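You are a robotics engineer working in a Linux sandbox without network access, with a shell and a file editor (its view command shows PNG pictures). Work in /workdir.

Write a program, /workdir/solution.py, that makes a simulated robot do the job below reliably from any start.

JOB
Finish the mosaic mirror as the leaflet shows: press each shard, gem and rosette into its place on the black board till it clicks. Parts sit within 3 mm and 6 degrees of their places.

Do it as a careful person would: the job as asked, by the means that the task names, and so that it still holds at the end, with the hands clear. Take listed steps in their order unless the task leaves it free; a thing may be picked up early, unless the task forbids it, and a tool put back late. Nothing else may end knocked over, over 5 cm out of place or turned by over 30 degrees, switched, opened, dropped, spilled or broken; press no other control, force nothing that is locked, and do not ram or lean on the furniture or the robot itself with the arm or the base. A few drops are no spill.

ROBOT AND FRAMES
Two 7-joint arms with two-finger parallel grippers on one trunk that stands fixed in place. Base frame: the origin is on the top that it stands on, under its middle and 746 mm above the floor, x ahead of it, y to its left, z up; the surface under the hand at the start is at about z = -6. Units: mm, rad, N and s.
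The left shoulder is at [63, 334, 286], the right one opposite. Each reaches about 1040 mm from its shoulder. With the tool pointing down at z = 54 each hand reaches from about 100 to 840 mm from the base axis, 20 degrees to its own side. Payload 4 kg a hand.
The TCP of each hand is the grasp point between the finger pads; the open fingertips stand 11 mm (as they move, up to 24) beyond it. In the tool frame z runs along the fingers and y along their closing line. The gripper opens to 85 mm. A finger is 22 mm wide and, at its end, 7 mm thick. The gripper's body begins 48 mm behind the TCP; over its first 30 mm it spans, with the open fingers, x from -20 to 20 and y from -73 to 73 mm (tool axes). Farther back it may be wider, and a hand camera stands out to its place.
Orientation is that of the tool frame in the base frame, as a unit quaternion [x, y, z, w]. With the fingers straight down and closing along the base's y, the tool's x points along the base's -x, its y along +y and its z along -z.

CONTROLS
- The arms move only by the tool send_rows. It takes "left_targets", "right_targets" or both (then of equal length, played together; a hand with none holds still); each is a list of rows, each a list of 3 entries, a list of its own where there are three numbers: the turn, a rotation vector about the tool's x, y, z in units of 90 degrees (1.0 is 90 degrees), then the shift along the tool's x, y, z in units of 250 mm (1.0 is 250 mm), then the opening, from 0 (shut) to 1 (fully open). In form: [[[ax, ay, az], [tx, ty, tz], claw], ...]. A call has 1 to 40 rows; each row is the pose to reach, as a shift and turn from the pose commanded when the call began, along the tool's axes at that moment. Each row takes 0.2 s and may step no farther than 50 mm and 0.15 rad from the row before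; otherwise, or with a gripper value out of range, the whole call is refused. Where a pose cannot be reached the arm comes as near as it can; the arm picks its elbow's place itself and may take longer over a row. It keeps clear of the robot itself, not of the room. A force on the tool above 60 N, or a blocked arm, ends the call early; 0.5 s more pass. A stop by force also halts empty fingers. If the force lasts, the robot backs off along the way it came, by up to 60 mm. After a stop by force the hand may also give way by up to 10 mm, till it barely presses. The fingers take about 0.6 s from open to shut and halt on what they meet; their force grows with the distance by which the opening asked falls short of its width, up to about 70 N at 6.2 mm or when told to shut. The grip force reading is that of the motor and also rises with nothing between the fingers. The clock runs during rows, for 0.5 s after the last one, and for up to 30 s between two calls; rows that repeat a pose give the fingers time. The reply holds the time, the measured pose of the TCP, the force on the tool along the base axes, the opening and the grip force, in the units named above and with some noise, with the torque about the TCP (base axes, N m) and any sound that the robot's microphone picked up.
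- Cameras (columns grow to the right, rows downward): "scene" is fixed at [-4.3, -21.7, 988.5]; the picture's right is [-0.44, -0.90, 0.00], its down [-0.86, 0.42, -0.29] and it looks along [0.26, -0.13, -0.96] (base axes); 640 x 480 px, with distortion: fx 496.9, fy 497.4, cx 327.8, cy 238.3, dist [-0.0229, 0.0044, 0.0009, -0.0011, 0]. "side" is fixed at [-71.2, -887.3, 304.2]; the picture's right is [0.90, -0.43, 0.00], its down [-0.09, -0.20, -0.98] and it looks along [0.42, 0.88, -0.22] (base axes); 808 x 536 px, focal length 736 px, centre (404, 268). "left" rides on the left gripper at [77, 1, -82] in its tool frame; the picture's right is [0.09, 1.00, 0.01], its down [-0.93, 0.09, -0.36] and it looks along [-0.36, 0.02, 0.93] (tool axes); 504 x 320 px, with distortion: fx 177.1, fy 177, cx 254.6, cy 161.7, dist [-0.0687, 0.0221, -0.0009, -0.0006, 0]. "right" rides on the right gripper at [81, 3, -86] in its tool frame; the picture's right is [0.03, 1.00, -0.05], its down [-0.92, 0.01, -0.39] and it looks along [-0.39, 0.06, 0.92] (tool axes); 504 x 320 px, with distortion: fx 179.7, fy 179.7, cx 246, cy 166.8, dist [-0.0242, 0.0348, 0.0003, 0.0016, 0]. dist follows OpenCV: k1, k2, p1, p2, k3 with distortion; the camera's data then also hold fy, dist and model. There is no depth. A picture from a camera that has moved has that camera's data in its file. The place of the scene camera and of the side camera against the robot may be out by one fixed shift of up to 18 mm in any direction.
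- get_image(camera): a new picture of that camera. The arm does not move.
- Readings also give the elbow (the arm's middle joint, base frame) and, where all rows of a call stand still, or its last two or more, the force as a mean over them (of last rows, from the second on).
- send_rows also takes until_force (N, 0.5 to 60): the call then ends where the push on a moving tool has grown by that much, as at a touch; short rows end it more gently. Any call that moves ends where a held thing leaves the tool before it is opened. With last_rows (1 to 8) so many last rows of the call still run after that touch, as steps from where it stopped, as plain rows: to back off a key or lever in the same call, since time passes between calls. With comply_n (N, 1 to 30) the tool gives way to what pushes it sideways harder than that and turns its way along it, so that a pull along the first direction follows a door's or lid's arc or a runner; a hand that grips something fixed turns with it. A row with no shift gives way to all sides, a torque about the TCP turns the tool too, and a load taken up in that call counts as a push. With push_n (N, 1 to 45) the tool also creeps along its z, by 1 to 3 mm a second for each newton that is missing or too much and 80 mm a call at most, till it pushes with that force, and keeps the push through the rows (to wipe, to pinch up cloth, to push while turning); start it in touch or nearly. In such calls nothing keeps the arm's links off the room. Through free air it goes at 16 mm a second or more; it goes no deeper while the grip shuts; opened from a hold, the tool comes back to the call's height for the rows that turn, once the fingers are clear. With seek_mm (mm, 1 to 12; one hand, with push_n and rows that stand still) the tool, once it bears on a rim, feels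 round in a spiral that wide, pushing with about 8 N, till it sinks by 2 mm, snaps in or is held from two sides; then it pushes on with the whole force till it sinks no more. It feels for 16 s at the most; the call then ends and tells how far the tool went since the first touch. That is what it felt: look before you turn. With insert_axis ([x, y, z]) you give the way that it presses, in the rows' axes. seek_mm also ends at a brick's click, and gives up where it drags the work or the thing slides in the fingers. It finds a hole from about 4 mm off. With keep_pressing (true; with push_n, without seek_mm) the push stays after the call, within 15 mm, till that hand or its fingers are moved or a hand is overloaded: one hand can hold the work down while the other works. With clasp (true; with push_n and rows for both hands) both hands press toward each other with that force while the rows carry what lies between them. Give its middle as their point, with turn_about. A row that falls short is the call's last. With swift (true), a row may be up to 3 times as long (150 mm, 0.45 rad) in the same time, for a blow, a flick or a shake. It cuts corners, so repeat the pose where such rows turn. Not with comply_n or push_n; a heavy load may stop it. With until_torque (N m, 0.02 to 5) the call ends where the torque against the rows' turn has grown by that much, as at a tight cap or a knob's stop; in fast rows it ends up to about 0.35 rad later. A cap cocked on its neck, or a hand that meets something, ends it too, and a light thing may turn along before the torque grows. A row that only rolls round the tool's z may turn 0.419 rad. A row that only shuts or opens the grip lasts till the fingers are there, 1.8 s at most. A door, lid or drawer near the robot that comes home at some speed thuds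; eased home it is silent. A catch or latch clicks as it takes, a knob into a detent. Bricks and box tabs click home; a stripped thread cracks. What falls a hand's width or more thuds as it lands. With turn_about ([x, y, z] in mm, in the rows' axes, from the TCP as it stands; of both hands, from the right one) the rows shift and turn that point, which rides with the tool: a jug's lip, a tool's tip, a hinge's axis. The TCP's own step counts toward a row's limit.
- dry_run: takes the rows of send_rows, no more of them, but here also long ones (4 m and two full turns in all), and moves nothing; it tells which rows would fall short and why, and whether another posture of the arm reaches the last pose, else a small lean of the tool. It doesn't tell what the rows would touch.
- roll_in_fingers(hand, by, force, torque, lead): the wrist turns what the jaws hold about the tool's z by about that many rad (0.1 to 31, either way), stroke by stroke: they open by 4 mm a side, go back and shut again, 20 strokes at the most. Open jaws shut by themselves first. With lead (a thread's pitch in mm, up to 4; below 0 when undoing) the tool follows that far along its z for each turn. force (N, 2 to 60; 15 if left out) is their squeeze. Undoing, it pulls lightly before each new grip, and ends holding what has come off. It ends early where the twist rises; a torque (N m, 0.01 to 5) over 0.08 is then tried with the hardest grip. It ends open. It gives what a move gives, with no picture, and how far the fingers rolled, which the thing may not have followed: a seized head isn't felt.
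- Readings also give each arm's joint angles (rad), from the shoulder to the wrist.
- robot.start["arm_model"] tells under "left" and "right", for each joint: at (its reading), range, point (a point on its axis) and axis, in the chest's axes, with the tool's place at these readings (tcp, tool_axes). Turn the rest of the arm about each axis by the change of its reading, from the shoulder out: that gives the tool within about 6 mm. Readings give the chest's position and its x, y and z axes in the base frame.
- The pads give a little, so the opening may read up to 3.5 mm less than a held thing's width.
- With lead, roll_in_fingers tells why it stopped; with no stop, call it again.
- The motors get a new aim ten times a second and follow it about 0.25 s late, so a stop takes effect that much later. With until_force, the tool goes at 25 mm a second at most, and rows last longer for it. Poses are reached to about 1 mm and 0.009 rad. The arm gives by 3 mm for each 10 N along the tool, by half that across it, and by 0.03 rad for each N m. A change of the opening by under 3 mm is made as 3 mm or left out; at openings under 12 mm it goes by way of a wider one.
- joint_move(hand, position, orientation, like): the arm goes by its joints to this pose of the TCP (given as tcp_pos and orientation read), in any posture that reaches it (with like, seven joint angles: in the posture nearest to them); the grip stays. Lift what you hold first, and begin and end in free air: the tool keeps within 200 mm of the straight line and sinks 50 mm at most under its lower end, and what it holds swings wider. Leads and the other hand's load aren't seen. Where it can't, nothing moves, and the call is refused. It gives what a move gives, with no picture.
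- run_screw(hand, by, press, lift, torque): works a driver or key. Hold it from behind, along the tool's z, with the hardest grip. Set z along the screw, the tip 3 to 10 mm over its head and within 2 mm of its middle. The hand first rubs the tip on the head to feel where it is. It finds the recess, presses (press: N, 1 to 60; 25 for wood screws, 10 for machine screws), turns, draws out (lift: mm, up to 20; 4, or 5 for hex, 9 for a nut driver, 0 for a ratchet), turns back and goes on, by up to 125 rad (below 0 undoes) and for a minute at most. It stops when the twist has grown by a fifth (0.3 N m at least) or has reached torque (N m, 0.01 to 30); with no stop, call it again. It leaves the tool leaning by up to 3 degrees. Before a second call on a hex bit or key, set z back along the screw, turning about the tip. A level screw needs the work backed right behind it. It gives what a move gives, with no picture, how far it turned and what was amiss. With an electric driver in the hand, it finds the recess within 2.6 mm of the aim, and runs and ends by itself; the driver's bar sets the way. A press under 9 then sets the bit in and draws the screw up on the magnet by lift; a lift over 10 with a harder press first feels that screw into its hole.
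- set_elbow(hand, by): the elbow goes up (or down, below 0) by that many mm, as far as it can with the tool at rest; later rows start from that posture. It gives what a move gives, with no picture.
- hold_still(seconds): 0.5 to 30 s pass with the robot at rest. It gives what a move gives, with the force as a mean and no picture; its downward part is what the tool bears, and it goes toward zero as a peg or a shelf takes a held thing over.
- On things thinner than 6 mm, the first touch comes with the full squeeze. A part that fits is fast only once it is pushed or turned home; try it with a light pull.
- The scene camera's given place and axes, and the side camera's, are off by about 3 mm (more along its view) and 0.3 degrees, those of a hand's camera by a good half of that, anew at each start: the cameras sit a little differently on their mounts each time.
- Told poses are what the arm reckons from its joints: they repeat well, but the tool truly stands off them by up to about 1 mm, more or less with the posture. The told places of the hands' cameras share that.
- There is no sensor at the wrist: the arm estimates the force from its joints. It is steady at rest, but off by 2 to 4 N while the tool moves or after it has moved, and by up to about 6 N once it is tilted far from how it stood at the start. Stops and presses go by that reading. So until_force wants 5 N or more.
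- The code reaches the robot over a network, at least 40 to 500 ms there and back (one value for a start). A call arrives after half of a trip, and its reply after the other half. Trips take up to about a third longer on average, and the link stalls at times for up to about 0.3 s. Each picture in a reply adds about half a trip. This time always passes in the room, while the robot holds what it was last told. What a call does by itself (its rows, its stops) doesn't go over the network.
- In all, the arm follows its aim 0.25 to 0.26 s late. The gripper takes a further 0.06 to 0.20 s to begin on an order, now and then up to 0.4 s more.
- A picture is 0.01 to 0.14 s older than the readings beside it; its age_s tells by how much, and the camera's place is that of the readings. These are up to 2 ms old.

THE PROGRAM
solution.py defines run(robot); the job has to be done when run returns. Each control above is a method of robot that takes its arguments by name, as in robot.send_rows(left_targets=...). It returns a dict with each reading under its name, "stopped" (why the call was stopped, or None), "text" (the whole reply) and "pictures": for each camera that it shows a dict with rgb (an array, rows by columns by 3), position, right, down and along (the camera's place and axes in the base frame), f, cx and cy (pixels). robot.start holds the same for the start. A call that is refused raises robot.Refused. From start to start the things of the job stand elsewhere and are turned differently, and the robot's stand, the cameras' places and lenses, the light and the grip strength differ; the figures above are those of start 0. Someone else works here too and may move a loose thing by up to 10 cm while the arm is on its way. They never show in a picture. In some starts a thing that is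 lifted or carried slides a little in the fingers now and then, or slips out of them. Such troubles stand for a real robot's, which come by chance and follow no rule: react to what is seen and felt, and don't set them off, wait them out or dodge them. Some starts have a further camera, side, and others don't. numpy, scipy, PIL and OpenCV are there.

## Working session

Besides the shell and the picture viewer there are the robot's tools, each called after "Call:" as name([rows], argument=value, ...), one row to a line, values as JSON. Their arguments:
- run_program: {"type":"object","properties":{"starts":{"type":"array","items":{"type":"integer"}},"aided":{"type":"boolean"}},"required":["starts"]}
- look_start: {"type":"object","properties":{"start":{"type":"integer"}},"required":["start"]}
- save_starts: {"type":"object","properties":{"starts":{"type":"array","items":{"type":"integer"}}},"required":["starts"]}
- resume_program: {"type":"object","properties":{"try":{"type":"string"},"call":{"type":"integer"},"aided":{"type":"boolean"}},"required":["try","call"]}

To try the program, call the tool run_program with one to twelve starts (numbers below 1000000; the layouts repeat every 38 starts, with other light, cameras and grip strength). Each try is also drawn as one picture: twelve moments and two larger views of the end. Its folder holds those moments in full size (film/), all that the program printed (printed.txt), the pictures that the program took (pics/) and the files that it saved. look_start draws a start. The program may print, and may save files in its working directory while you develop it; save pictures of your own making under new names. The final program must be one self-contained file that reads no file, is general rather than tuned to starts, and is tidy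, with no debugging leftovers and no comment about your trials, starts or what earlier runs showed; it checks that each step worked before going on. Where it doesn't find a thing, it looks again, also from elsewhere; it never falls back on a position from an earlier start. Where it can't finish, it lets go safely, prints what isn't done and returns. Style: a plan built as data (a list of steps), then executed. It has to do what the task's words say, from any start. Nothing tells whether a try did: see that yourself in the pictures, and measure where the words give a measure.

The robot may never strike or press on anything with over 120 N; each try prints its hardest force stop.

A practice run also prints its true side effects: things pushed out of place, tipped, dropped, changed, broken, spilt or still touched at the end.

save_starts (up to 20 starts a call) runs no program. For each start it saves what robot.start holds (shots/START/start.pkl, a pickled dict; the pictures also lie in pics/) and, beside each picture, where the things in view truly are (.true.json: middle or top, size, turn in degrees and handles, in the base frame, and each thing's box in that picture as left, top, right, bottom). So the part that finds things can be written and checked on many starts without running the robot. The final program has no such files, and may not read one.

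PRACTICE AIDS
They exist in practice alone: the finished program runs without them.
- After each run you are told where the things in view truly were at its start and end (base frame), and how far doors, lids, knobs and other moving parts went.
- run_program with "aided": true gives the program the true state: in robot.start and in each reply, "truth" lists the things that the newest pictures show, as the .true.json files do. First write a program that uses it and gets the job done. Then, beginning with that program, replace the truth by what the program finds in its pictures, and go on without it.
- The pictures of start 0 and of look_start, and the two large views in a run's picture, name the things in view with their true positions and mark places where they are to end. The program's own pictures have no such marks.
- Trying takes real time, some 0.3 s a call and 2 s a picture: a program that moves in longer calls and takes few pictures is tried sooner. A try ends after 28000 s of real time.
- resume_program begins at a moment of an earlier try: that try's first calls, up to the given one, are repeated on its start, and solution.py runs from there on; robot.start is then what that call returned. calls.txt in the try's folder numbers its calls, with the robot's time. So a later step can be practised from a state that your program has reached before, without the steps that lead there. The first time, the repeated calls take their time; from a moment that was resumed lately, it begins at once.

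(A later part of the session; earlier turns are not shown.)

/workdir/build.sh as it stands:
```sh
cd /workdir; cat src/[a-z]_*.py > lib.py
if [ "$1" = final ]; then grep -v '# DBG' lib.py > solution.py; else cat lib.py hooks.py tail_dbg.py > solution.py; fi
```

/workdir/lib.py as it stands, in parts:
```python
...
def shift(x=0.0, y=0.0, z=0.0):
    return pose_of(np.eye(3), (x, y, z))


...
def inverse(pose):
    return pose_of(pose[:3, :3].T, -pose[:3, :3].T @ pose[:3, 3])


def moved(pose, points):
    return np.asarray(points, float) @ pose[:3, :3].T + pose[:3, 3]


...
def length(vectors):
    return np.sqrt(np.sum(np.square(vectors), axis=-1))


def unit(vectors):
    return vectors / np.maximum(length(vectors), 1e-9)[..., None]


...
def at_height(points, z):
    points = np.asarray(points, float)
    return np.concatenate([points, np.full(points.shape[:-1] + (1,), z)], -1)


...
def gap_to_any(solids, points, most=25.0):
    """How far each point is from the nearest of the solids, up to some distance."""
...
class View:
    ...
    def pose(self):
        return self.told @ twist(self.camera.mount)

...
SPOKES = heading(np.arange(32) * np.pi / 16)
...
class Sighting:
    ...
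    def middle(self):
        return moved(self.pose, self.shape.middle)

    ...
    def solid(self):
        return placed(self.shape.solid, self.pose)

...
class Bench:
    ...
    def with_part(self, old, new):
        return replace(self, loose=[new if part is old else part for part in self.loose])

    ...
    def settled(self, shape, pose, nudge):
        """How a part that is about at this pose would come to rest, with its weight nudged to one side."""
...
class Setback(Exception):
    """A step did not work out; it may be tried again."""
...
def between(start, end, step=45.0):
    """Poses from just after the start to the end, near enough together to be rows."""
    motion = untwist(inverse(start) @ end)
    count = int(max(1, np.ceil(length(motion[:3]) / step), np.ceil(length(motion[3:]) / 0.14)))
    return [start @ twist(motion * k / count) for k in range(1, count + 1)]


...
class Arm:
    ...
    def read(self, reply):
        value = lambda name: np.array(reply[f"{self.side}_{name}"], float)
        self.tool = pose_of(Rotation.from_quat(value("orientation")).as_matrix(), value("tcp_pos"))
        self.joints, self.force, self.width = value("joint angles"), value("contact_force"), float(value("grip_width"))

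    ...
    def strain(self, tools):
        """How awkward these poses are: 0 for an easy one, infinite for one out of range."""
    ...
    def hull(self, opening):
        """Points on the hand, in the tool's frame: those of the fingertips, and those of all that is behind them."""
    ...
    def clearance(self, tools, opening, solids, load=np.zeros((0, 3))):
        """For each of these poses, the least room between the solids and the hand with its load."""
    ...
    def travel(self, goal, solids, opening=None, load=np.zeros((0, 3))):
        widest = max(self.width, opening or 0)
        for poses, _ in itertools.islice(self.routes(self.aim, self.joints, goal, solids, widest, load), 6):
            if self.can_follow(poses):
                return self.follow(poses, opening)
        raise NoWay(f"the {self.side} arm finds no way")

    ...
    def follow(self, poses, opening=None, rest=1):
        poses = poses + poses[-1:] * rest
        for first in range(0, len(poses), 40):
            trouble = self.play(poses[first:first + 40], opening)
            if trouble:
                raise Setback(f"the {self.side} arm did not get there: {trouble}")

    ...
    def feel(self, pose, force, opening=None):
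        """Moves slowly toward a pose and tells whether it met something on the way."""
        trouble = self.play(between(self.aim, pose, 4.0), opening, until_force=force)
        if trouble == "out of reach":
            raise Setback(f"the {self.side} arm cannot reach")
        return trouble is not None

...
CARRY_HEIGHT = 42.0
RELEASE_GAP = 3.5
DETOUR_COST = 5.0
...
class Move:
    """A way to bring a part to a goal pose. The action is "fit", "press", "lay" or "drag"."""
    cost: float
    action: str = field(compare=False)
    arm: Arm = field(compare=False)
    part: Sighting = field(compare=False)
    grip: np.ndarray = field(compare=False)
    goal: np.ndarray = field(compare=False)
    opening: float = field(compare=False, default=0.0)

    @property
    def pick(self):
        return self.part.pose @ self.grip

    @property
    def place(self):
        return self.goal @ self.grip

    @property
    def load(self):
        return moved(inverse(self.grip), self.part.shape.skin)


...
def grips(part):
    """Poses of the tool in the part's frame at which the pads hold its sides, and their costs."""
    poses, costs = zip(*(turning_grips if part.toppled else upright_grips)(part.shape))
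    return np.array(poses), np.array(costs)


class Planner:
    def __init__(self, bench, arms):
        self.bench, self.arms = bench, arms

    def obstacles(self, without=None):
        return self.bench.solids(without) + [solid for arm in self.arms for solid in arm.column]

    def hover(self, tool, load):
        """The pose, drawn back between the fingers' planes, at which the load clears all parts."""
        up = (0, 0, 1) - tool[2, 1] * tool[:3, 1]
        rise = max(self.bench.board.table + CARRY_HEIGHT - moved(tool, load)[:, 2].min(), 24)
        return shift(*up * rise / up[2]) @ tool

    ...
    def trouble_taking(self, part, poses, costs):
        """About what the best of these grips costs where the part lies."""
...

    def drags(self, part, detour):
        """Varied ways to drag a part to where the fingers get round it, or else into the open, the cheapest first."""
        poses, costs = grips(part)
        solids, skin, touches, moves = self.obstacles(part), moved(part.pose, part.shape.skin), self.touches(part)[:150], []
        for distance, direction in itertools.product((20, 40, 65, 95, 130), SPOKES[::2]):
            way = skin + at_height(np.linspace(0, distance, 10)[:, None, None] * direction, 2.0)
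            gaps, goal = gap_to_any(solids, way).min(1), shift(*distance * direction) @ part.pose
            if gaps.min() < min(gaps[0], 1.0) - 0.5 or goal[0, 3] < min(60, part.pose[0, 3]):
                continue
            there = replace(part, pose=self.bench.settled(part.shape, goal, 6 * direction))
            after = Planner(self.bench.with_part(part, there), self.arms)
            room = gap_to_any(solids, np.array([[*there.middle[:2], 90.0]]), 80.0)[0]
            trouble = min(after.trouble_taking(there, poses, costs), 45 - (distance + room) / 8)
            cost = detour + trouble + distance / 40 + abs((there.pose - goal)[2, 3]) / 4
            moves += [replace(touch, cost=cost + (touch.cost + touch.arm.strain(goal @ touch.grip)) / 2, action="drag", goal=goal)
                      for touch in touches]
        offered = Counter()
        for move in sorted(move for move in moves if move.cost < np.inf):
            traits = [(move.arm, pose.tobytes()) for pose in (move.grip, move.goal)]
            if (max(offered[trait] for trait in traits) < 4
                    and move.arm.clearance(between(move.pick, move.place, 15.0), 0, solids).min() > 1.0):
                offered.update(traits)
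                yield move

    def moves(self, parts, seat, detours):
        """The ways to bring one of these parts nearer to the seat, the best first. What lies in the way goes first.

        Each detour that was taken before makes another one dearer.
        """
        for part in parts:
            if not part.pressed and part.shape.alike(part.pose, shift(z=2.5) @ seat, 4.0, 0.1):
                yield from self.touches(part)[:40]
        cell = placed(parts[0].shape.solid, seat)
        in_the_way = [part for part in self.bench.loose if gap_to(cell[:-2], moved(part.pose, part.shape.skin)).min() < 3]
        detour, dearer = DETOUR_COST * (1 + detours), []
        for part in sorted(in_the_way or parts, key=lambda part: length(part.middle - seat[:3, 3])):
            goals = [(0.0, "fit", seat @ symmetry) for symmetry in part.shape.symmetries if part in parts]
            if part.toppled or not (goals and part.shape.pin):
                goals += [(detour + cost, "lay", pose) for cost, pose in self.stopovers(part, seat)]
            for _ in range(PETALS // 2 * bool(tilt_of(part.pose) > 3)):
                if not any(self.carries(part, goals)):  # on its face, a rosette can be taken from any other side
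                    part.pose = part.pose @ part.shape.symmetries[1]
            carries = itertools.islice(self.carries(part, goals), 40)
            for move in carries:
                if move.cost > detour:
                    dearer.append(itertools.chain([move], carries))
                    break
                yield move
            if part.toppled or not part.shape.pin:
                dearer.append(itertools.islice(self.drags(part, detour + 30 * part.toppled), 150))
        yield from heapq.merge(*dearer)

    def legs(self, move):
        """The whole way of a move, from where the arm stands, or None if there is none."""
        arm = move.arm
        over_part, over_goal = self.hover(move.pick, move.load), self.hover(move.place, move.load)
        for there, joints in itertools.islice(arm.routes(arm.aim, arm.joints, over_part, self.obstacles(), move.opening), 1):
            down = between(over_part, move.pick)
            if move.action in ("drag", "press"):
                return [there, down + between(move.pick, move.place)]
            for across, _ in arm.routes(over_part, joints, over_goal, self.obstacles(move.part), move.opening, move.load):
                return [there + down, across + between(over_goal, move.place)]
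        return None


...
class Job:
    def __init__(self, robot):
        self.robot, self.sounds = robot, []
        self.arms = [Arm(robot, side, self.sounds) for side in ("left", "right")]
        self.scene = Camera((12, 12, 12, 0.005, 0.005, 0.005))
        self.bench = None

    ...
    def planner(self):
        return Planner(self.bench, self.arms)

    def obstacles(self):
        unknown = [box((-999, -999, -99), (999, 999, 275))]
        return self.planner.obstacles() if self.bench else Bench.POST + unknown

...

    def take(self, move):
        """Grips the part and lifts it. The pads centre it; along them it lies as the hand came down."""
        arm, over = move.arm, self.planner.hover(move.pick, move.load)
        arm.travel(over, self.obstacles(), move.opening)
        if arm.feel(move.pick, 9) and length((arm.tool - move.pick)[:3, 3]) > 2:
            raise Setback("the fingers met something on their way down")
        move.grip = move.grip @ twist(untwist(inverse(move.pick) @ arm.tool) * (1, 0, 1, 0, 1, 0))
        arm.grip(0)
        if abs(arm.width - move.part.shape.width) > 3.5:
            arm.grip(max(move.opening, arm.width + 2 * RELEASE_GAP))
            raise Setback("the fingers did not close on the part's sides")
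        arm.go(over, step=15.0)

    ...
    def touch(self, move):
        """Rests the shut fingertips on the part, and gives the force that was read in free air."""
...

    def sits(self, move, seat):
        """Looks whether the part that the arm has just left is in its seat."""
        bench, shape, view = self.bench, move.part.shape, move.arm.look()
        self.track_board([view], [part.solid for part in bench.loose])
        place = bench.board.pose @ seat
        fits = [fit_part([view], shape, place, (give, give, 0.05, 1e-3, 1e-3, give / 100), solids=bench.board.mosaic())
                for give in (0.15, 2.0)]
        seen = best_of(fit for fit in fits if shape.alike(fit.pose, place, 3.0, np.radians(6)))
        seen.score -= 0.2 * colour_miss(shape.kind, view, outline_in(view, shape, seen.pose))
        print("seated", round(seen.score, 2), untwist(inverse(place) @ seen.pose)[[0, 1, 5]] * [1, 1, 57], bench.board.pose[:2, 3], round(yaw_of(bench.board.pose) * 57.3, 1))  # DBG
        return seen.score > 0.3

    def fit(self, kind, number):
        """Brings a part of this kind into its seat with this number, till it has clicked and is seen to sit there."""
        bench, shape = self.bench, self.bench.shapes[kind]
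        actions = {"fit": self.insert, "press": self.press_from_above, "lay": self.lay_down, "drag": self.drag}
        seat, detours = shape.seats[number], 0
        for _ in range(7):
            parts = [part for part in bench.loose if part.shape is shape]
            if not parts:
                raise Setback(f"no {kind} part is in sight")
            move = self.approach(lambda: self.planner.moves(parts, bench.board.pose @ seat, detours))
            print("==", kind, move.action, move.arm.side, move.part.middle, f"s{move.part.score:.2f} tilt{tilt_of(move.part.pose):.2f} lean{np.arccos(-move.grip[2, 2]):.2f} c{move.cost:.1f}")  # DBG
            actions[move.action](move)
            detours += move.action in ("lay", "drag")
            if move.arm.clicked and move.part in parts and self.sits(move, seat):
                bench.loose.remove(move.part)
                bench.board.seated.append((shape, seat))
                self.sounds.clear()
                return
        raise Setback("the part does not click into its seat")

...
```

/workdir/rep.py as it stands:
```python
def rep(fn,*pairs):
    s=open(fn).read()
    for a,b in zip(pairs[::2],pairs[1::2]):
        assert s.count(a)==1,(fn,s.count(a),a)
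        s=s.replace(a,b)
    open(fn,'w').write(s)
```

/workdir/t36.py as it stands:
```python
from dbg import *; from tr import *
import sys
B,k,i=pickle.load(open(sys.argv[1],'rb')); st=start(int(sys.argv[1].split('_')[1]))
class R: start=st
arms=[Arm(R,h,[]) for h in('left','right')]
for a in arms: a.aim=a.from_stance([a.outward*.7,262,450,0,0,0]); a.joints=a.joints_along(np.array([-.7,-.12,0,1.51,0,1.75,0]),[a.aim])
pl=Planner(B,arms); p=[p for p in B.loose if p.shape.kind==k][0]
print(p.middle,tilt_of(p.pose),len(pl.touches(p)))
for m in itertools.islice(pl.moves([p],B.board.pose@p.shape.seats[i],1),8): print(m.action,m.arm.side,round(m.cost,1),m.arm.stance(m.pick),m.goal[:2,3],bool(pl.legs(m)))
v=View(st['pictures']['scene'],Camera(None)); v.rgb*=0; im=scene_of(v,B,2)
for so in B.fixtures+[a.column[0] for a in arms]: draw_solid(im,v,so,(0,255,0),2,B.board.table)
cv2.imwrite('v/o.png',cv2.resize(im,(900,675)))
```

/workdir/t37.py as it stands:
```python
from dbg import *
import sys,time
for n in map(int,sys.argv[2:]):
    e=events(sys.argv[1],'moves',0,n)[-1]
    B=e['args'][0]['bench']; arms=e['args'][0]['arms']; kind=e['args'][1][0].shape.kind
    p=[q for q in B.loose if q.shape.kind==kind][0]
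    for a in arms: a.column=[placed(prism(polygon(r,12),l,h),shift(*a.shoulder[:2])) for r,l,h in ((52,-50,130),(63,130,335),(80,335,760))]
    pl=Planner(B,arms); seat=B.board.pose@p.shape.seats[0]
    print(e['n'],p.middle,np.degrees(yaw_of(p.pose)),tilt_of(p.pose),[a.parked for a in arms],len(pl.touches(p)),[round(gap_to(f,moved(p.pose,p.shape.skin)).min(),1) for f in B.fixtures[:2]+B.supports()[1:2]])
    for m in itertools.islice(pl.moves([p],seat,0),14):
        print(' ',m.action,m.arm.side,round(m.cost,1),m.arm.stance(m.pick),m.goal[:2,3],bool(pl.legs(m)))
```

```bash
cd /workdir && python - <<'EOF'
from rep import rep
s=open('src/g_plan.py').read()
a=s.index('    def drags(self'); b=s.index('    def moves(self')
new='''    def slide_goals(self, part, direction):
        """Poses to which a part can slide this way, and their costs: low where it can be taken, else less in the open."""
        solids, skin, (poses, costs) = self.obstacles(part), moved(part.pose, part.shape.skin), grips(part)
        for distance in (20, 40, 65, 95, 130):
            way = skin + at_height(np.linspace(0, distance, 10)[:, None, None] * direction, 2.0)
            gaps, goal = gap_to_any(solids, way).min(1), shift(*distance * direction) @ part.pose
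            if gaps.min() < min(gaps[0], 1.0) - 0.5 or goal[0, 3] < min(60, part.pose[0, 3]):
                return
            there = replace(part, pose=self.bench.settled(part.shape, goal, 6 * direction))
            trouble = Planner(self.bench.with_part(part, there), self.arms).trouble_taking(there, poses, costs)
            room = gap_to_any(solids, at_height([there.middle[:2]], 90.0), 80.0)[0]
            yield goal, min(trouble, 45 - (distance + room) / 8) + distance / 40 + abs((there.pose - goal)[2, 3]) / 4

    def slides(self, part, surcharge):
        """Varied ways to drag a part by its top or push it from behind, the cheapest first."""
        touches, solids, options = self.touches(part), self.obstacles(part), []
        for direction in SPOKES[::2]:
            goals = list(self.slide_goals(part, direction))
            for arm in {touch.arm: None for touch in touches}:
                tools, costs = map(np.array, zip(*((touch.pick, touch.cost / 2) for touch in touches if touch.arm is arm)))
                ways = ("drag", tools, 0.0), ("push", *behind(part, direction, tools, arm.hull(0)[0]))
                for (action, starts, doubt), (goal, cost) in itertools.product(ways, goals):
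                    holds = inverse(part.pose) @ starts
                    totals = surcharge[action] + cost + doubt + costs + arm.strain(goal @ holds) / 2
                    options += [Move(totals[k], action, arm, part, holds[k], goal) for k in np.flatnonzero(totals < np.inf)]
        offered = Counter()
        for move in sorted(options, key=lambda move: move.cost):
            grip, goal = ((move.arm, move.action, pose.tobytes()) for pose in (move.grip, move.goal))
            if max(offered[grip], offered[goal]) >= 4:
                continue
            if move.arm.clearance(move.pick, 0, solids)[0] < 1.0:
                offered[grip] = 4
            elif move.arm.clearance(between(move.pick, move.place, 15.0), 0, solids).min() > 1.0:
                offered.update([grip, goal])
                yield move

'''
s=s[:a]+new+s[b:]
open('src/g_plan.py','w').write(s)
rep('src/g_plan.py','''class Planner:
''','''def behind(part, direction, tools, fingertips):
    """The tool's poses, shifted so that its fingertips are about to push a part this way, and what such a push costs."""
    back, walls = at_height(unit(-direction @ part.pose[:2, :2]), 0), part.shape.solid[:-2]
    squareness = np.maximum(walls[:, :3] @ back, 1e-6)
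    ways = -(walls @ (*part.shape.middle, 1)) / squareness
    wall = ways.argmin()
    points = fingertips @ tools[:, :3, :3].transpose(0, 2, 1)
    lowest = points[..., 2].min(1, keepdims=True)
    lead = np.where(points[..., 2] < lowest + 14, -points @ part.solid[wall, :3], -np.inf)
    leading = lead > lead.max(1, keepdims=True) - 1.5
    noses = np.hstack([np.sum(points[..., :2] * leading[..., None], 1) / leading.sum(1)[:, None], lowest + 4.5])
    poses = tools.copy()
    poses[:, :3, 3] = moved(part.pose, part.shape.middle + (ways[wall] + PUSH_GAP) * back) - noses
    return poses, np.inf if part.shape.pin or squareness[wall] < 0.85 else 4 + 20 * (1 - squareness[wall])


class Planner:
''','RELEASE_GAP = 3.5','RELEASE_GAP, PUSH_GAP = 3.5, 3.5',
'''"fit", "press", "lay" or "drag"''','''"fit", "press", "lay", "drag" or "push"''',
'''        Each detour that was taken before makes another one dearer.''','''        Each detour that was taken before makes another one dearer, most of all one of its own kind.''',
'''        detour, dearer = DETOUR_COST * (1 + detours), []
''','''        surcharge = {action: DETOUR_COST * (1 + len(detours) + 2 * detours.count(action)) for action in ("drag", "push")}
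        detour, dearer = DETOUR_COST * (1 + len(detours)), []
''','''            if part.toppled or not part.shape.pin:
                dearer.append(itertools.islice(self.drags(part, detour + 30 * part.toppled), 150))''',
'''            if part.toppled or not part.shape.pin:
                dearer.append(itertools.islice(self.slides(part, surcharge), 150))''',
'''("drag", tools, 0.0)''','''("drag", tools, 30 * part.toppled)''',
'''if move.action in ("drag", "press"):''','''if move.action not in ("fit", "lay"):''')
rep('src/h_job.py','''        self.robot, self.sounds = robot, []
''','''        self.robot, self.sounds, self.detours = robot, [], []
''','''    def sits(self''','''    def push(self, move):
        arm = move.arm
        arm.travel(self.planner.hover(move.pick, move.load), self.obstacles(), 0)
        self.reach_down(move)
        way = (move.place - move.pick)[:3, 3]
        arm.feel(shift(*PUSH_GAP * unit(way)) @ move.place, 12)
        move.part.pose = move.goal
        arm.follow([shift(*-PUSH_GAP * unit(way)) @ arm.aim, self.planner.hover(arm.aim, move.load)])

    def sits(self''','''        if arm.feel(move.pick, 9) and length((arm.tool - move.pick)[:3, 3]) > 2:
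            raise Setback("the fingers met something on their way down")
''','''        self.reach_down(move)
''','''    def take(self''','''    def reach_down(self, move):
        if move.arm.feel(move.pick, 9) and length((move.arm.tool - move.pick)[:3, 3]) > 2:
            raise Setback("the fingers met something on their way down")

    def take(self''','''"drag": self.drag}
        seat, detours = shape.seats[number], 0
''','''"drag": self.drag, "push": self.push}
        seat = shape.seats[number]
''','bench.board.pose @ seat, detours))','bench.board.pose @ seat, self.detours))',
'''            actions[move.action](move)
            detours += move.action in ("lay", "drag")
''','''            if move.action not in ("fit", "press"):
                self.detours.append(move.action)
            actions[move.action](move)
''','''                self.sounds.clear()
''','''                self.sounds.clear()
                self.detours.clear()
''','tries=8','tries=10')
EOF
sh build.sh; python undefined.py lib.py; sed -i 's/seat,0),14)/seat,["drag"]),10)/' t37.py; sed -i 's/seats\[i\],1)/seats[i],["drag"])/' t36.py; time python t37.py 021_start539058 120 | sed 's/np.float64//g'; python t37.py 019_start167484 201 | sed 's/np.float64//g'
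```

```text
120 [ 185.31 -391.88   19.94] 175.81661489570897 1.4675941767984797e-07 [True, True] 200 [(731.2), (763.2), (487.6)]
  push left 20.0 [ -1.35 693.8   41.73  -0.12  -0.22  -0.48] [ 184.19 -372.19] True
  push left 20.3 [ -1.22 638.1   41.73  -0.46  -0.39  -0.87] [ 184.19 -372.19] True
  push left 20.4 [ -1.37 692.18  42.29  -0.11  -0.22   0.06] [ 184.19 -372.19] True
  push left 20.6 [ -1.22 649.78  42.14  -0.32  -0.27  -0.88] [ 147.23 -376.89] True
  push left 20.7 [ -1.34 704.42  42.29  -0.17  -0.18  -0.24] [ 184.19 -372.19] True
  push left 20.8 [ -1.3  678.19  41.73  -0.13  -0.22  -0.53] [ 164.19 -392.19] True
  push left 20.8 [ -1.19 683.15  42.14  -0.39  -0.16  -1.17] [ 147.23 -376.89] True
  push left 20.8 [ -1.21 641.6   42.14  -0.33  -0.27  -0.89] [ 164.19 -392.19] True
  push left 21.0 [ -1.27 681.14  41.73  -0.18  -0.17  -0.82] [ 164.19 -392.19] True
  push left 21.0 [ -1.15 617.62  41.73  -0.49  -0.35  -0.94] [ 147.23 -376.89] True
200 [180.73 385.12   6.19] -136.43994043097413 2.6572576910446673e-07 [True, True] 99 [(37.4), (74.4), (5.8)]
  push right 25.3 [  1.21 559.36  26.     0.35  -0.49  -0.94] [118.64 410.4 ] True
  drag left 28.6 [  0.34 255.86  41.13   0.03   0.42   2.54] [128.95 505.63] True
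  drag left 28.9 [  0.47 256.59  41.13  -0.02   0.42   2.67] [128.95 505.63] True
  drag left 29.0 [  0.22 253.01  40.2    0.09   0.41   2.92] [128.95 505.63] False
  drag left 29.1 [  0.35 258.02  40.2    0.04   0.42   3.06] [128.95 505.63] False
  drag left 29.2 [  0.62 252.9   40.61  -0.07   0.41   2.26] [ 86.77 477.45] True
  drag left 29.4 [  0.62 252.9   40.61  -0.07   0.41   2.26] [111.52 452.7 ] True
  drag right 29.9 [  1.21 527.33  39.06   0.47  -0.65  -0.42] [128.95 505.63] True
  drag left 29.9 [  0.8  295.49  40.35  -0.14   0.58   2.34] [118.64 410.4 ] True
  drag left 30.1 [  0.6  252.93  41.13  -0.08   0.41   2.81] [111.52 452.7 ] True
real	0m3.132s
user	0m4.158s
sys	0m0.121s
```

```bash
cd /workdir; ls; wc -l src/*; cat build.sh
```

```text
ba.py
benches.pkl
brief.py
build.sh
cam.py
dbg.py
exp.py
exp2.py
exp_drop.py
fix.pkl
geo.py
geo2.py
geo3.py
hooks.py
insp.py
leaf.py
lib.py
mkev.py
o1.txt
o2.txt
odd.py
pics
rep.py
replay.py
ros.py
roses.pkl
roses2.pkl
runs
segs.pkl
shots
show.py
solution.py
src
start0
stops.py
t1.py
t10.py
t11.py
t12.py
t13.py
t14.py
t15.py
t16.py
t17.py
t18.py
t19.py
t2.py
t20.py
t21.py
t22.py
t23.py
t24.py
t25.py
t26.py
t27.py
t28.py
t29.py
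t3.py
t30.py
t31.py
t32.py
t33.py
t34.py
t35.py
t36.py
t37.py
t38.py
t39.py
t4.py
t5.py
t6.py
t7.py
t8.py
t9.py
tail_dbg.py
tr.py
undefined.py
v
v3.pkl
   274 src/a_kit.py
   166 src/b_view.py
   210 src/c_parts.py
   145 src/d_board.py
   242 src/e_room.py
   299 src/f_arm.py
   256 src/g_plan.py
   352 src/h_job.py
  1944 total
cd /workdir; cat src/[a-z]_*.py > lib.py
if [ "$1" = final ]; then grep -v '# DBG' lib.py > solution.py; else cat lib.py hooks.py tail_dbg.py > solution.py; fi
```

```bash
cd /workdir; cat src/g_plan.py
```

```text
# ---------------------------------------------------------------- choosing how to move a part

CARRY_HEIGHT = 42.0
RELEASE_GAP, PUSH_GAP = 3.5, 3.5
DETOUR_COST = 5.0


@dataclass(order=True)
class Move:
    """A way to bring a part to a goal pose. The action is "fit", "press", "lay", "drag" or "push"."""
    cost: float
    action: str = field(compare=False)
    arm: Arm = field(compare=False)
    part: Sighting = field(compare=False)
    grip: np.ndarray = field(compare=False)
    goal: np.ndarray = field(compare=False)
    opening: float = field(compare=False, default=0.0)

    @property
    def pick(self):
        return self.part.pose @ self.grip

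    @property
    def place(self):
        return self.goal @ self.grip

    @property
    def load(self):
        return moved(inverse(self.grip), self.part.shape.skin)


def turning_grips(shape):
    """Grips from all round the level axis of a rosette that has fallen over, and what each costs."""
    pad = box((-11, -1, -30), (11, 1, tip_depth(shape.width)))
    flank = np.linspace((0, 0, 1), (0, 0, shape.wall), 10)
    for yaw, lean, slide, depth in itertools.product((0, np.pi), np.arange(32) * np.pi / 16, range(-6, 7, 2), (0.5, 2.5, 4.5)):
        tool = shift(*flank.mean(0)) @ turn(z=yaw) @ DOWN @ turn(y=lean) @ shift(slide, 0, depth - tip_depth(shape.width))
        uncovered = np.mean(gap_to(pad, moved(inverse(tool), flank)) > 0)
        if uncovered < 0.45:
            yield tool, 4 * uncovered + abs(slide) / 10


def upright_grips(shape):
    """Grips from above, and what each costs."""
    pad = np.array([(x, 0, tip_depth(shape.width) - z) for x in np.linspace(-11, 11, 12) for z in range(30)])
    if shape.pin:
        yaws, slides, heights = np.arange(PETALS) * 2 * np.pi / PETALS, [0.0], [3.0]
    else:
        flats = [shape.outline[side * shape.outline[:, 1] > shape.width / 2 - 1, 0] for side in (1, -1)]
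        ends = max(map(min, flats)) + 6, min(map(max, flats)) - 6
        yaws, slides = (0, np.pi), np.unique(np.clip(shape.middle[0] + np.arange(-21, 22, 7), *ends))
        heights = [3.0, (RIM_HEIGHT if shape.kind == "gem" else MIRROR_HEIGHT) * shape.scale + 1.7]
    for yaw, lean, slide, height in itertools.product(yaws, np.linspace(-MOST_LEAN, MOST_LEAN, 11), slides, heights):
        tool = turn(z=yaw) @ DOWN @ turn(y=lean)
        tool[2, 3] = height - moved(tool, pad)[:, 2].min()
        points = moved(tool, pad)
        tool[:2, 3] = (slide, 0) - points[points[:, 2] < shape.wall, :2].mean(0)
        yield tool, abs(slide - shape.middle[0]) / 10 + height / 10 + 4 * lean ** 2


def grips(part):
    """Poses of the tool in the part's frame at which the pads hold its sides, and their costs."""
    poses, costs = zip(*(turning_grips if part.toppled else upright_grips)(part.shape))
    return np.array(poses), np.array(costs)


def behind(part, direction, tools, fingertips):
    """The tool's poses, shifted so that its fingertips are about to push a part this way, and what such a push costs."""
    back, walls = at_height(unit(-direction @ part.pose[:2, :2]), 0), part.shape.solid[:-2]
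    squareness = np.maximum(walls[:, :3] @ back, 1e-6)
    ways = -(walls @ (*part.shape.middle, 1)) / squareness
    wall = ways.argmin()
    points = fingertips @ tools[:, :3, :3].transpose(0, 2, 1)
    lowest = points[..., 2].min(1, keepdims=True)
    lead = np.where(points[..., 2] < lowest + 14, -points @ part.solid[wall, :3], -np.inf)
    leading = lead > lead.max(1, keepdims=True) - 1.5
    noses = np.hstack([np.sum(points[..., :2] * leading[..., None], 1) / leading.sum(1)[:, None], lowest + 4.5])
    poses = tools.copy()
    poses[:, :3, 3] = moved(part.pose, part.shape.middle + (ways[wall] + PUSH_GAP) * back) - noses
    return poses, np.inf if part.shape.pin or squareness[wall] < 0.85 else 4 + 20 * (1 - squareness[wall])


class Planner:
    def __init__(self, bench, arms):
        self.bench, self.arms = bench, arms

    def obstacles(self, without=None):
        return self.bench.solids(without) + [solid for arm in self.arms for solid in arm.column]

    def hover(self, tool, load):
        """The pose, drawn back between the fingers' planes, at which the load clears all parts."""
        up = (0, 0, 1) - tool[2, 1] * tool[:3, 1]
        rise = max(self.bench.board.table + CARRY_HEIGHT - moved(tool, load)[:, 2].min(), 24)
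        return shift(*up * rise / up[2]) @ tool

    def pick_opening(self, move):
        """The opening with which the fingers get down beside the part, and a cost for how tight it is there."""
        solids, width = self.obstacles(move.part), move.part.shape.width
        way = between(self.hover(move.pick, move.load), move.pick, 8.0)
        if move.arm.clearance(move.pick, width, solids)[0] > 1.0:
            for gap, cost in ((7.0, 0.0), (4.5, 1.0), (2.5, 3.0)):
                room = move.arm.clearance(way, width + 2 * gap, solids).min()
                if room > 1.8:
                    return width + 2 * gap, cost + max(4 - room, 0) / 2
        return None, np.inf

    def stopovers(self, part, seat):
        """Poses in which the part could lie with room all round, handy for an arm that reaches its seat, with their costs.

        A rosette is turned up stage by stage: from its face onto its side, and from there onto pin and rim.
        """
        bench, radius = self.bench, part.shape.radius
        points = at_height(np.mgrid[150:540:20, -460:461:20].reshape(2, -1).T, 0)
        points[:, 2] = bench.level(points)
        around = at_height(np.vstack([SPOKES[::2] * k for k in (0.3, 0.65, 1.0)]), 0)
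        level = np.abs(bench.level(points[:, None] + (radius + 4) * around) - points[:, 2:]).max(1) < 0.5
        room = gap_to_any(self.obstacles(part), points[:, None] + max(radius + 5, 42) * around + (0, 0, 6)).min(1)
        points = points[level & (room > 2) & (gap_to(bench.board.solids()[0], points) > 10)]
        wrists = np.vstack([points, seat[:3, 3]])[:, :2]
        unease = np.array([np.maximum(np.abs(length(wrists - arm.shoulder[:2]) - 480) - 180, 0) / 20 for arm in self.arms])
        costs = np.min(unease[:, :-1] + 3 * unease[:, -1:], 0) + length(points - seat[:3, 3]) / 300
        spots = []
        for k in np.argsort(costs):
            if len(spots) < 5 and all(length(points[k] - other) > 70 for _, other in spots):
                spots.append((costs[k] - costs.min(), points[k]))
        rests = [shift(z=2) @ rest for rest in part.shape.rests[1:3]] or part.shape.rests
        return [(cost + 4 * (tilt_of(rest) - tilt_of(part.pose)), shift(*spot) @ turn(z=k * np.pi / 4) @ rest)
                for cost, spot in spots for k in range(8) for rest in rests]

    def carries(self, part, goals):
        """The ways to carry a part to one of the goals, given as (cost, action, pose), the cheapest first."""
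        poses, costs = grips(part)
        ends = np.array([part.pose] + [pose for _, _, pose in goals])
        places, lean = ends[1:, None] @ poses, np.arccos(-poses[:, 2, 2].clip(-1, 1))
        extra = np.array([cost + 12 * lean ** 2 * (action == "fit") for cost, action, _ in goals])
        if part.toppled:
            tips = (ends[:, 2] @ poses @ [(-11, 11), (0, 0), [tip_depth(part.shape.width)] * 2, (1, 1)]).min(-1).T
            grounded = tips < self.bench.level(ends[:, :3] @ (*part.shape.middle, 1))[:, None] + 1.5
            extra[grounded[0] | grounded[1:]] = np.inf
        table = np.array([costs + extra + arm.strain(part.pose @ poses) + arm.strain(places) for arm in self.arms])
        solids, picks, waiting = self.obstacles(part), {}, []
        for a, g, k in zip(*np.unravel_index(np.argsort(table, None)[:np.isfinite(table).sum()], table.shape)):
            while waiting and waiting[0].cost <= table[a, g, k]:
                yield heapq.heappop(waiting)
            move = Move(table[a, g, k], goals[g][1], self.arms[a], part, poses[k], goals[g][2])
            if (a, k) not in picks:
                picks[a, k] = self.pick_opening(move)
            opening, cost = picks[a, k]
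            if opening and all(move.arm.clearance(move.place, part.shape.width + 2 * gap, solids)[0] > 1.0
                               for gap in (0, RELEASE_GAP)):
                heapq.heappush(waiting, replace(move, cost=move.cost + cost, opening=opening))
        yield from sorted(waiting)

    def touches(self, part):
        """The ways to rest the shut fingertips on a part's middle, the cheapest first."""
        facing = part.solid[part.solid[:, 2] > 0.1]
        top = part.middle + (0, 0, np.min(-(facing[:, :3] @ part.middle + facing[:, 3]) / facing[:, 2]))
        leans = np.vstack([(0, 0)] + [by * heading(np.arange(12) * np.pi / 6).round(6) for by in (0.25, 0.42, 0.6, 0.8)])
        tools = np.array([shift(*top) @ turn(z=k * np.pi / 12) @ DOWN @ turn(x, y)
                          @ shift(11 * np.sign(y), -7.5 * np.sign(x), -tip_depth(0)) for k in range(24) for x, y in leans])
        moves, solids = [], self.obstacles(part)
        for arm in self.arms:
            free = tools[arm.strain(tools) < np.inf]
            for rise in (0, 10):
                free = free[arm.clearance(shift(z=rise) @ free, 0, solids) > 1.0] if len(free) else free
            costs = arm.strain(free) + 8 * np.abs(free[:, 2, 1]) + 4 * np.maximum(-free[:, 2, 0], 0)
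            moves += [Move(costs[k], "press", arm, part, inverse(part.pose) @ free[k], part.pose) for k in np.argsort(costs)[:100]]
        return sorted(moves)

    def trouble_taking(self, part, poses, costs):
        """About what the best of these grips costs where the part lies."""
        table = np.array([costs + arm.strain(part.pose @ poses) for arm in self.arms])
        order, best = np.argsort(table, None), np.inf
        for a, k in zip(*np.unravel_index([*order[:6], *order[6:90:5]], table.shape)):
            if table[a, k] < best:
                best = min(best, table[a, k] + self.pick_opening(Move(0.0, "lay", self.arms[a], part, poses[k], part.pose))[1])
        return best

    def slide_goals(self, part, direction):
        """Poses to which a part can slide this way, and their costs: low where it can be taken, else less in the open."""
        solids, skin, (poses, costs) = self.obstacles(part), moved(part.pose, part.shape.skin), grips(part)
        for distance in (20, 40, 65, 95, 130):
            way = skin + at_height(np.linspace(0, distance, 10)[:, None, None] * direction, 2.0)
            gaps, goal = gap_to_any(solids, way).min(1), shift(*distance * direction) @ part.pose
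            if gaps.min() < min(gaps[0], 1.0) - 0.5 or goal[0, 3] < min(60, part.pose[0, 3]):
                return
            there = replace(part, pose=self.bench.settled(part.shape, goal, 6 * direction))
            trouble = Planner(self.bench.with_part(part, there), self.arms).trouble_taking(there, poses, costs)
            room = gap_to_any(solids, at_height([there.middle[:2]], 90.0), 80.0)[0]
            yield goal, min(trouble, 45 - (distance + room) / 8) + distance / 40 + abs((there.pose - goal)[2, 3]) / 4

    def slides(self, part, surcharge):
        """Varied ways to drag a part by its top or push it from behind, the cheapest first."""
        touches, solids, options = self.touches(part), self.obstacles(part), []
        for direction in SPOKES[::2]:
            goals = list(self.slide_goals(part, direction))
            for arm in {touch.arm: None for touch in touches}:
                tools, costs = map(np.array, zip(*((touch.pick, touch.cost / 2) for touch in touches if touch.arm is arm)))
                ways = ("drag", tools, 30 * part.toppled), ("push", *behind(part, direction, tools, arm.hull(0)[0]))
                for (action, starts, doubt), (goal, cost) in itertools.product(ways, goals):
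                    holds = inverse(part.pose) @ starts
                    totals = surcharge[action] + cost + doubt + costs + arm.strain(goal @ holds) / 2
                    options += [Move(totals[k], action, arm, part, holds[k], goal) for k in np.flatnonzero(totals < np.inf)]
        offered = Counter()
        for move in sorted(options, key=lambda move: move.cost):
            grip, goal = ((move.arm, move.action, pose.tobytes()) for pose in (move.grip, move.goal))
            if max(offered[grip], offered[goal]) >= 4:
                continue
            if move.arm.clearance(move.pick, 0, solids)[0] < 1.0:
                offered[grip] = 4
            elif move.arm.clearance(between(move.pick, move.place, 15.0), 0, solids).min() > 1.0:
                offered.update([grip, goal])
                yield move

    def moves(self, parts, seat, detours):
        """The ways to bring one of these parts nearer to the seat, the best first. What lies in the way goes first.

        Each detour that was taken before makes another one dearer, most of all one of its own kind.
        """
        for part in parts:
            if not part.pressed and part.shape.alike(part.pose, shift(z=2.5) @ seat, 4.0, 0.1):
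                yield from self.touches(part)[:40]
        cell = placed(parts[0].shape.solid, seat)
        in_the_way = [part for part in self.bench.loose if gap_to(cell[:-2], moved(part.pose, part.shape.skin)).min() < 3]
        surcharge = {action: DETOUR_COST * (1 + len(detours) + 2 * detours.count(action)) for action in ("drag", "push")}
        detour, dearer = DETOUR_COST * (1 + len(detours)), []
        for part in sorted(in_the_way or parts, key=lambda part: length(part.middle - seat[:3, 3])):
            goals = [(0.0, "fit", seat @ symmetry) for symmetry in part.shape.symmetries if part in parts]
            if part.toppled or not (goals and part.shape.pin):
                goals += [(detour + cost, "lay", pose) for cost, pose in self.stopovers(part, seat)]
            for _ in range(PETALS // 2 * bool(tilt_of(part.pose) > 3)):
                if not any(self.carries(part, goals)):  # on its face, a rosette can be taken from any other side
                    part.pose = part.pose @ part.shape.symmetries[1]
            carries = itertools.islice(self.carries(part, goals), 40)
            for move in carries:
                if move.cost > detour:
                    dearer.append(itertools.chain([move], carries))
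                    break
                yield move
            if part.toppled or not part.shape.pin:
                dearer.append(itertools.islice(self.slides(part, surcharge), 150))
        yield from heapq.merge(*dearer)

    def legs(self, move):
        """The whole way of a move, from where the arm stands, or None if there is none."""
        arm = move.arm
        over_part, over_goal = self.hover(move.pick, move.load), self.hover(move.place, move.load)
        for there, joints in itertools.islice(arm.routes(arm.aim, arm.joints, over_part, self.obstacles(), move.opening), 1):
            down = between(over_part, move.pick)
            if move.action not in ("fit", "lay"):
                return [there, down + between(move.pick, move.place)]
            for across, _ in arm.routes(over_part, joints, over_goal, self.obstacles(move.part), move.opening, move.load):
                return [there + down, across + between(over_goal, move.place)]
        return None
```

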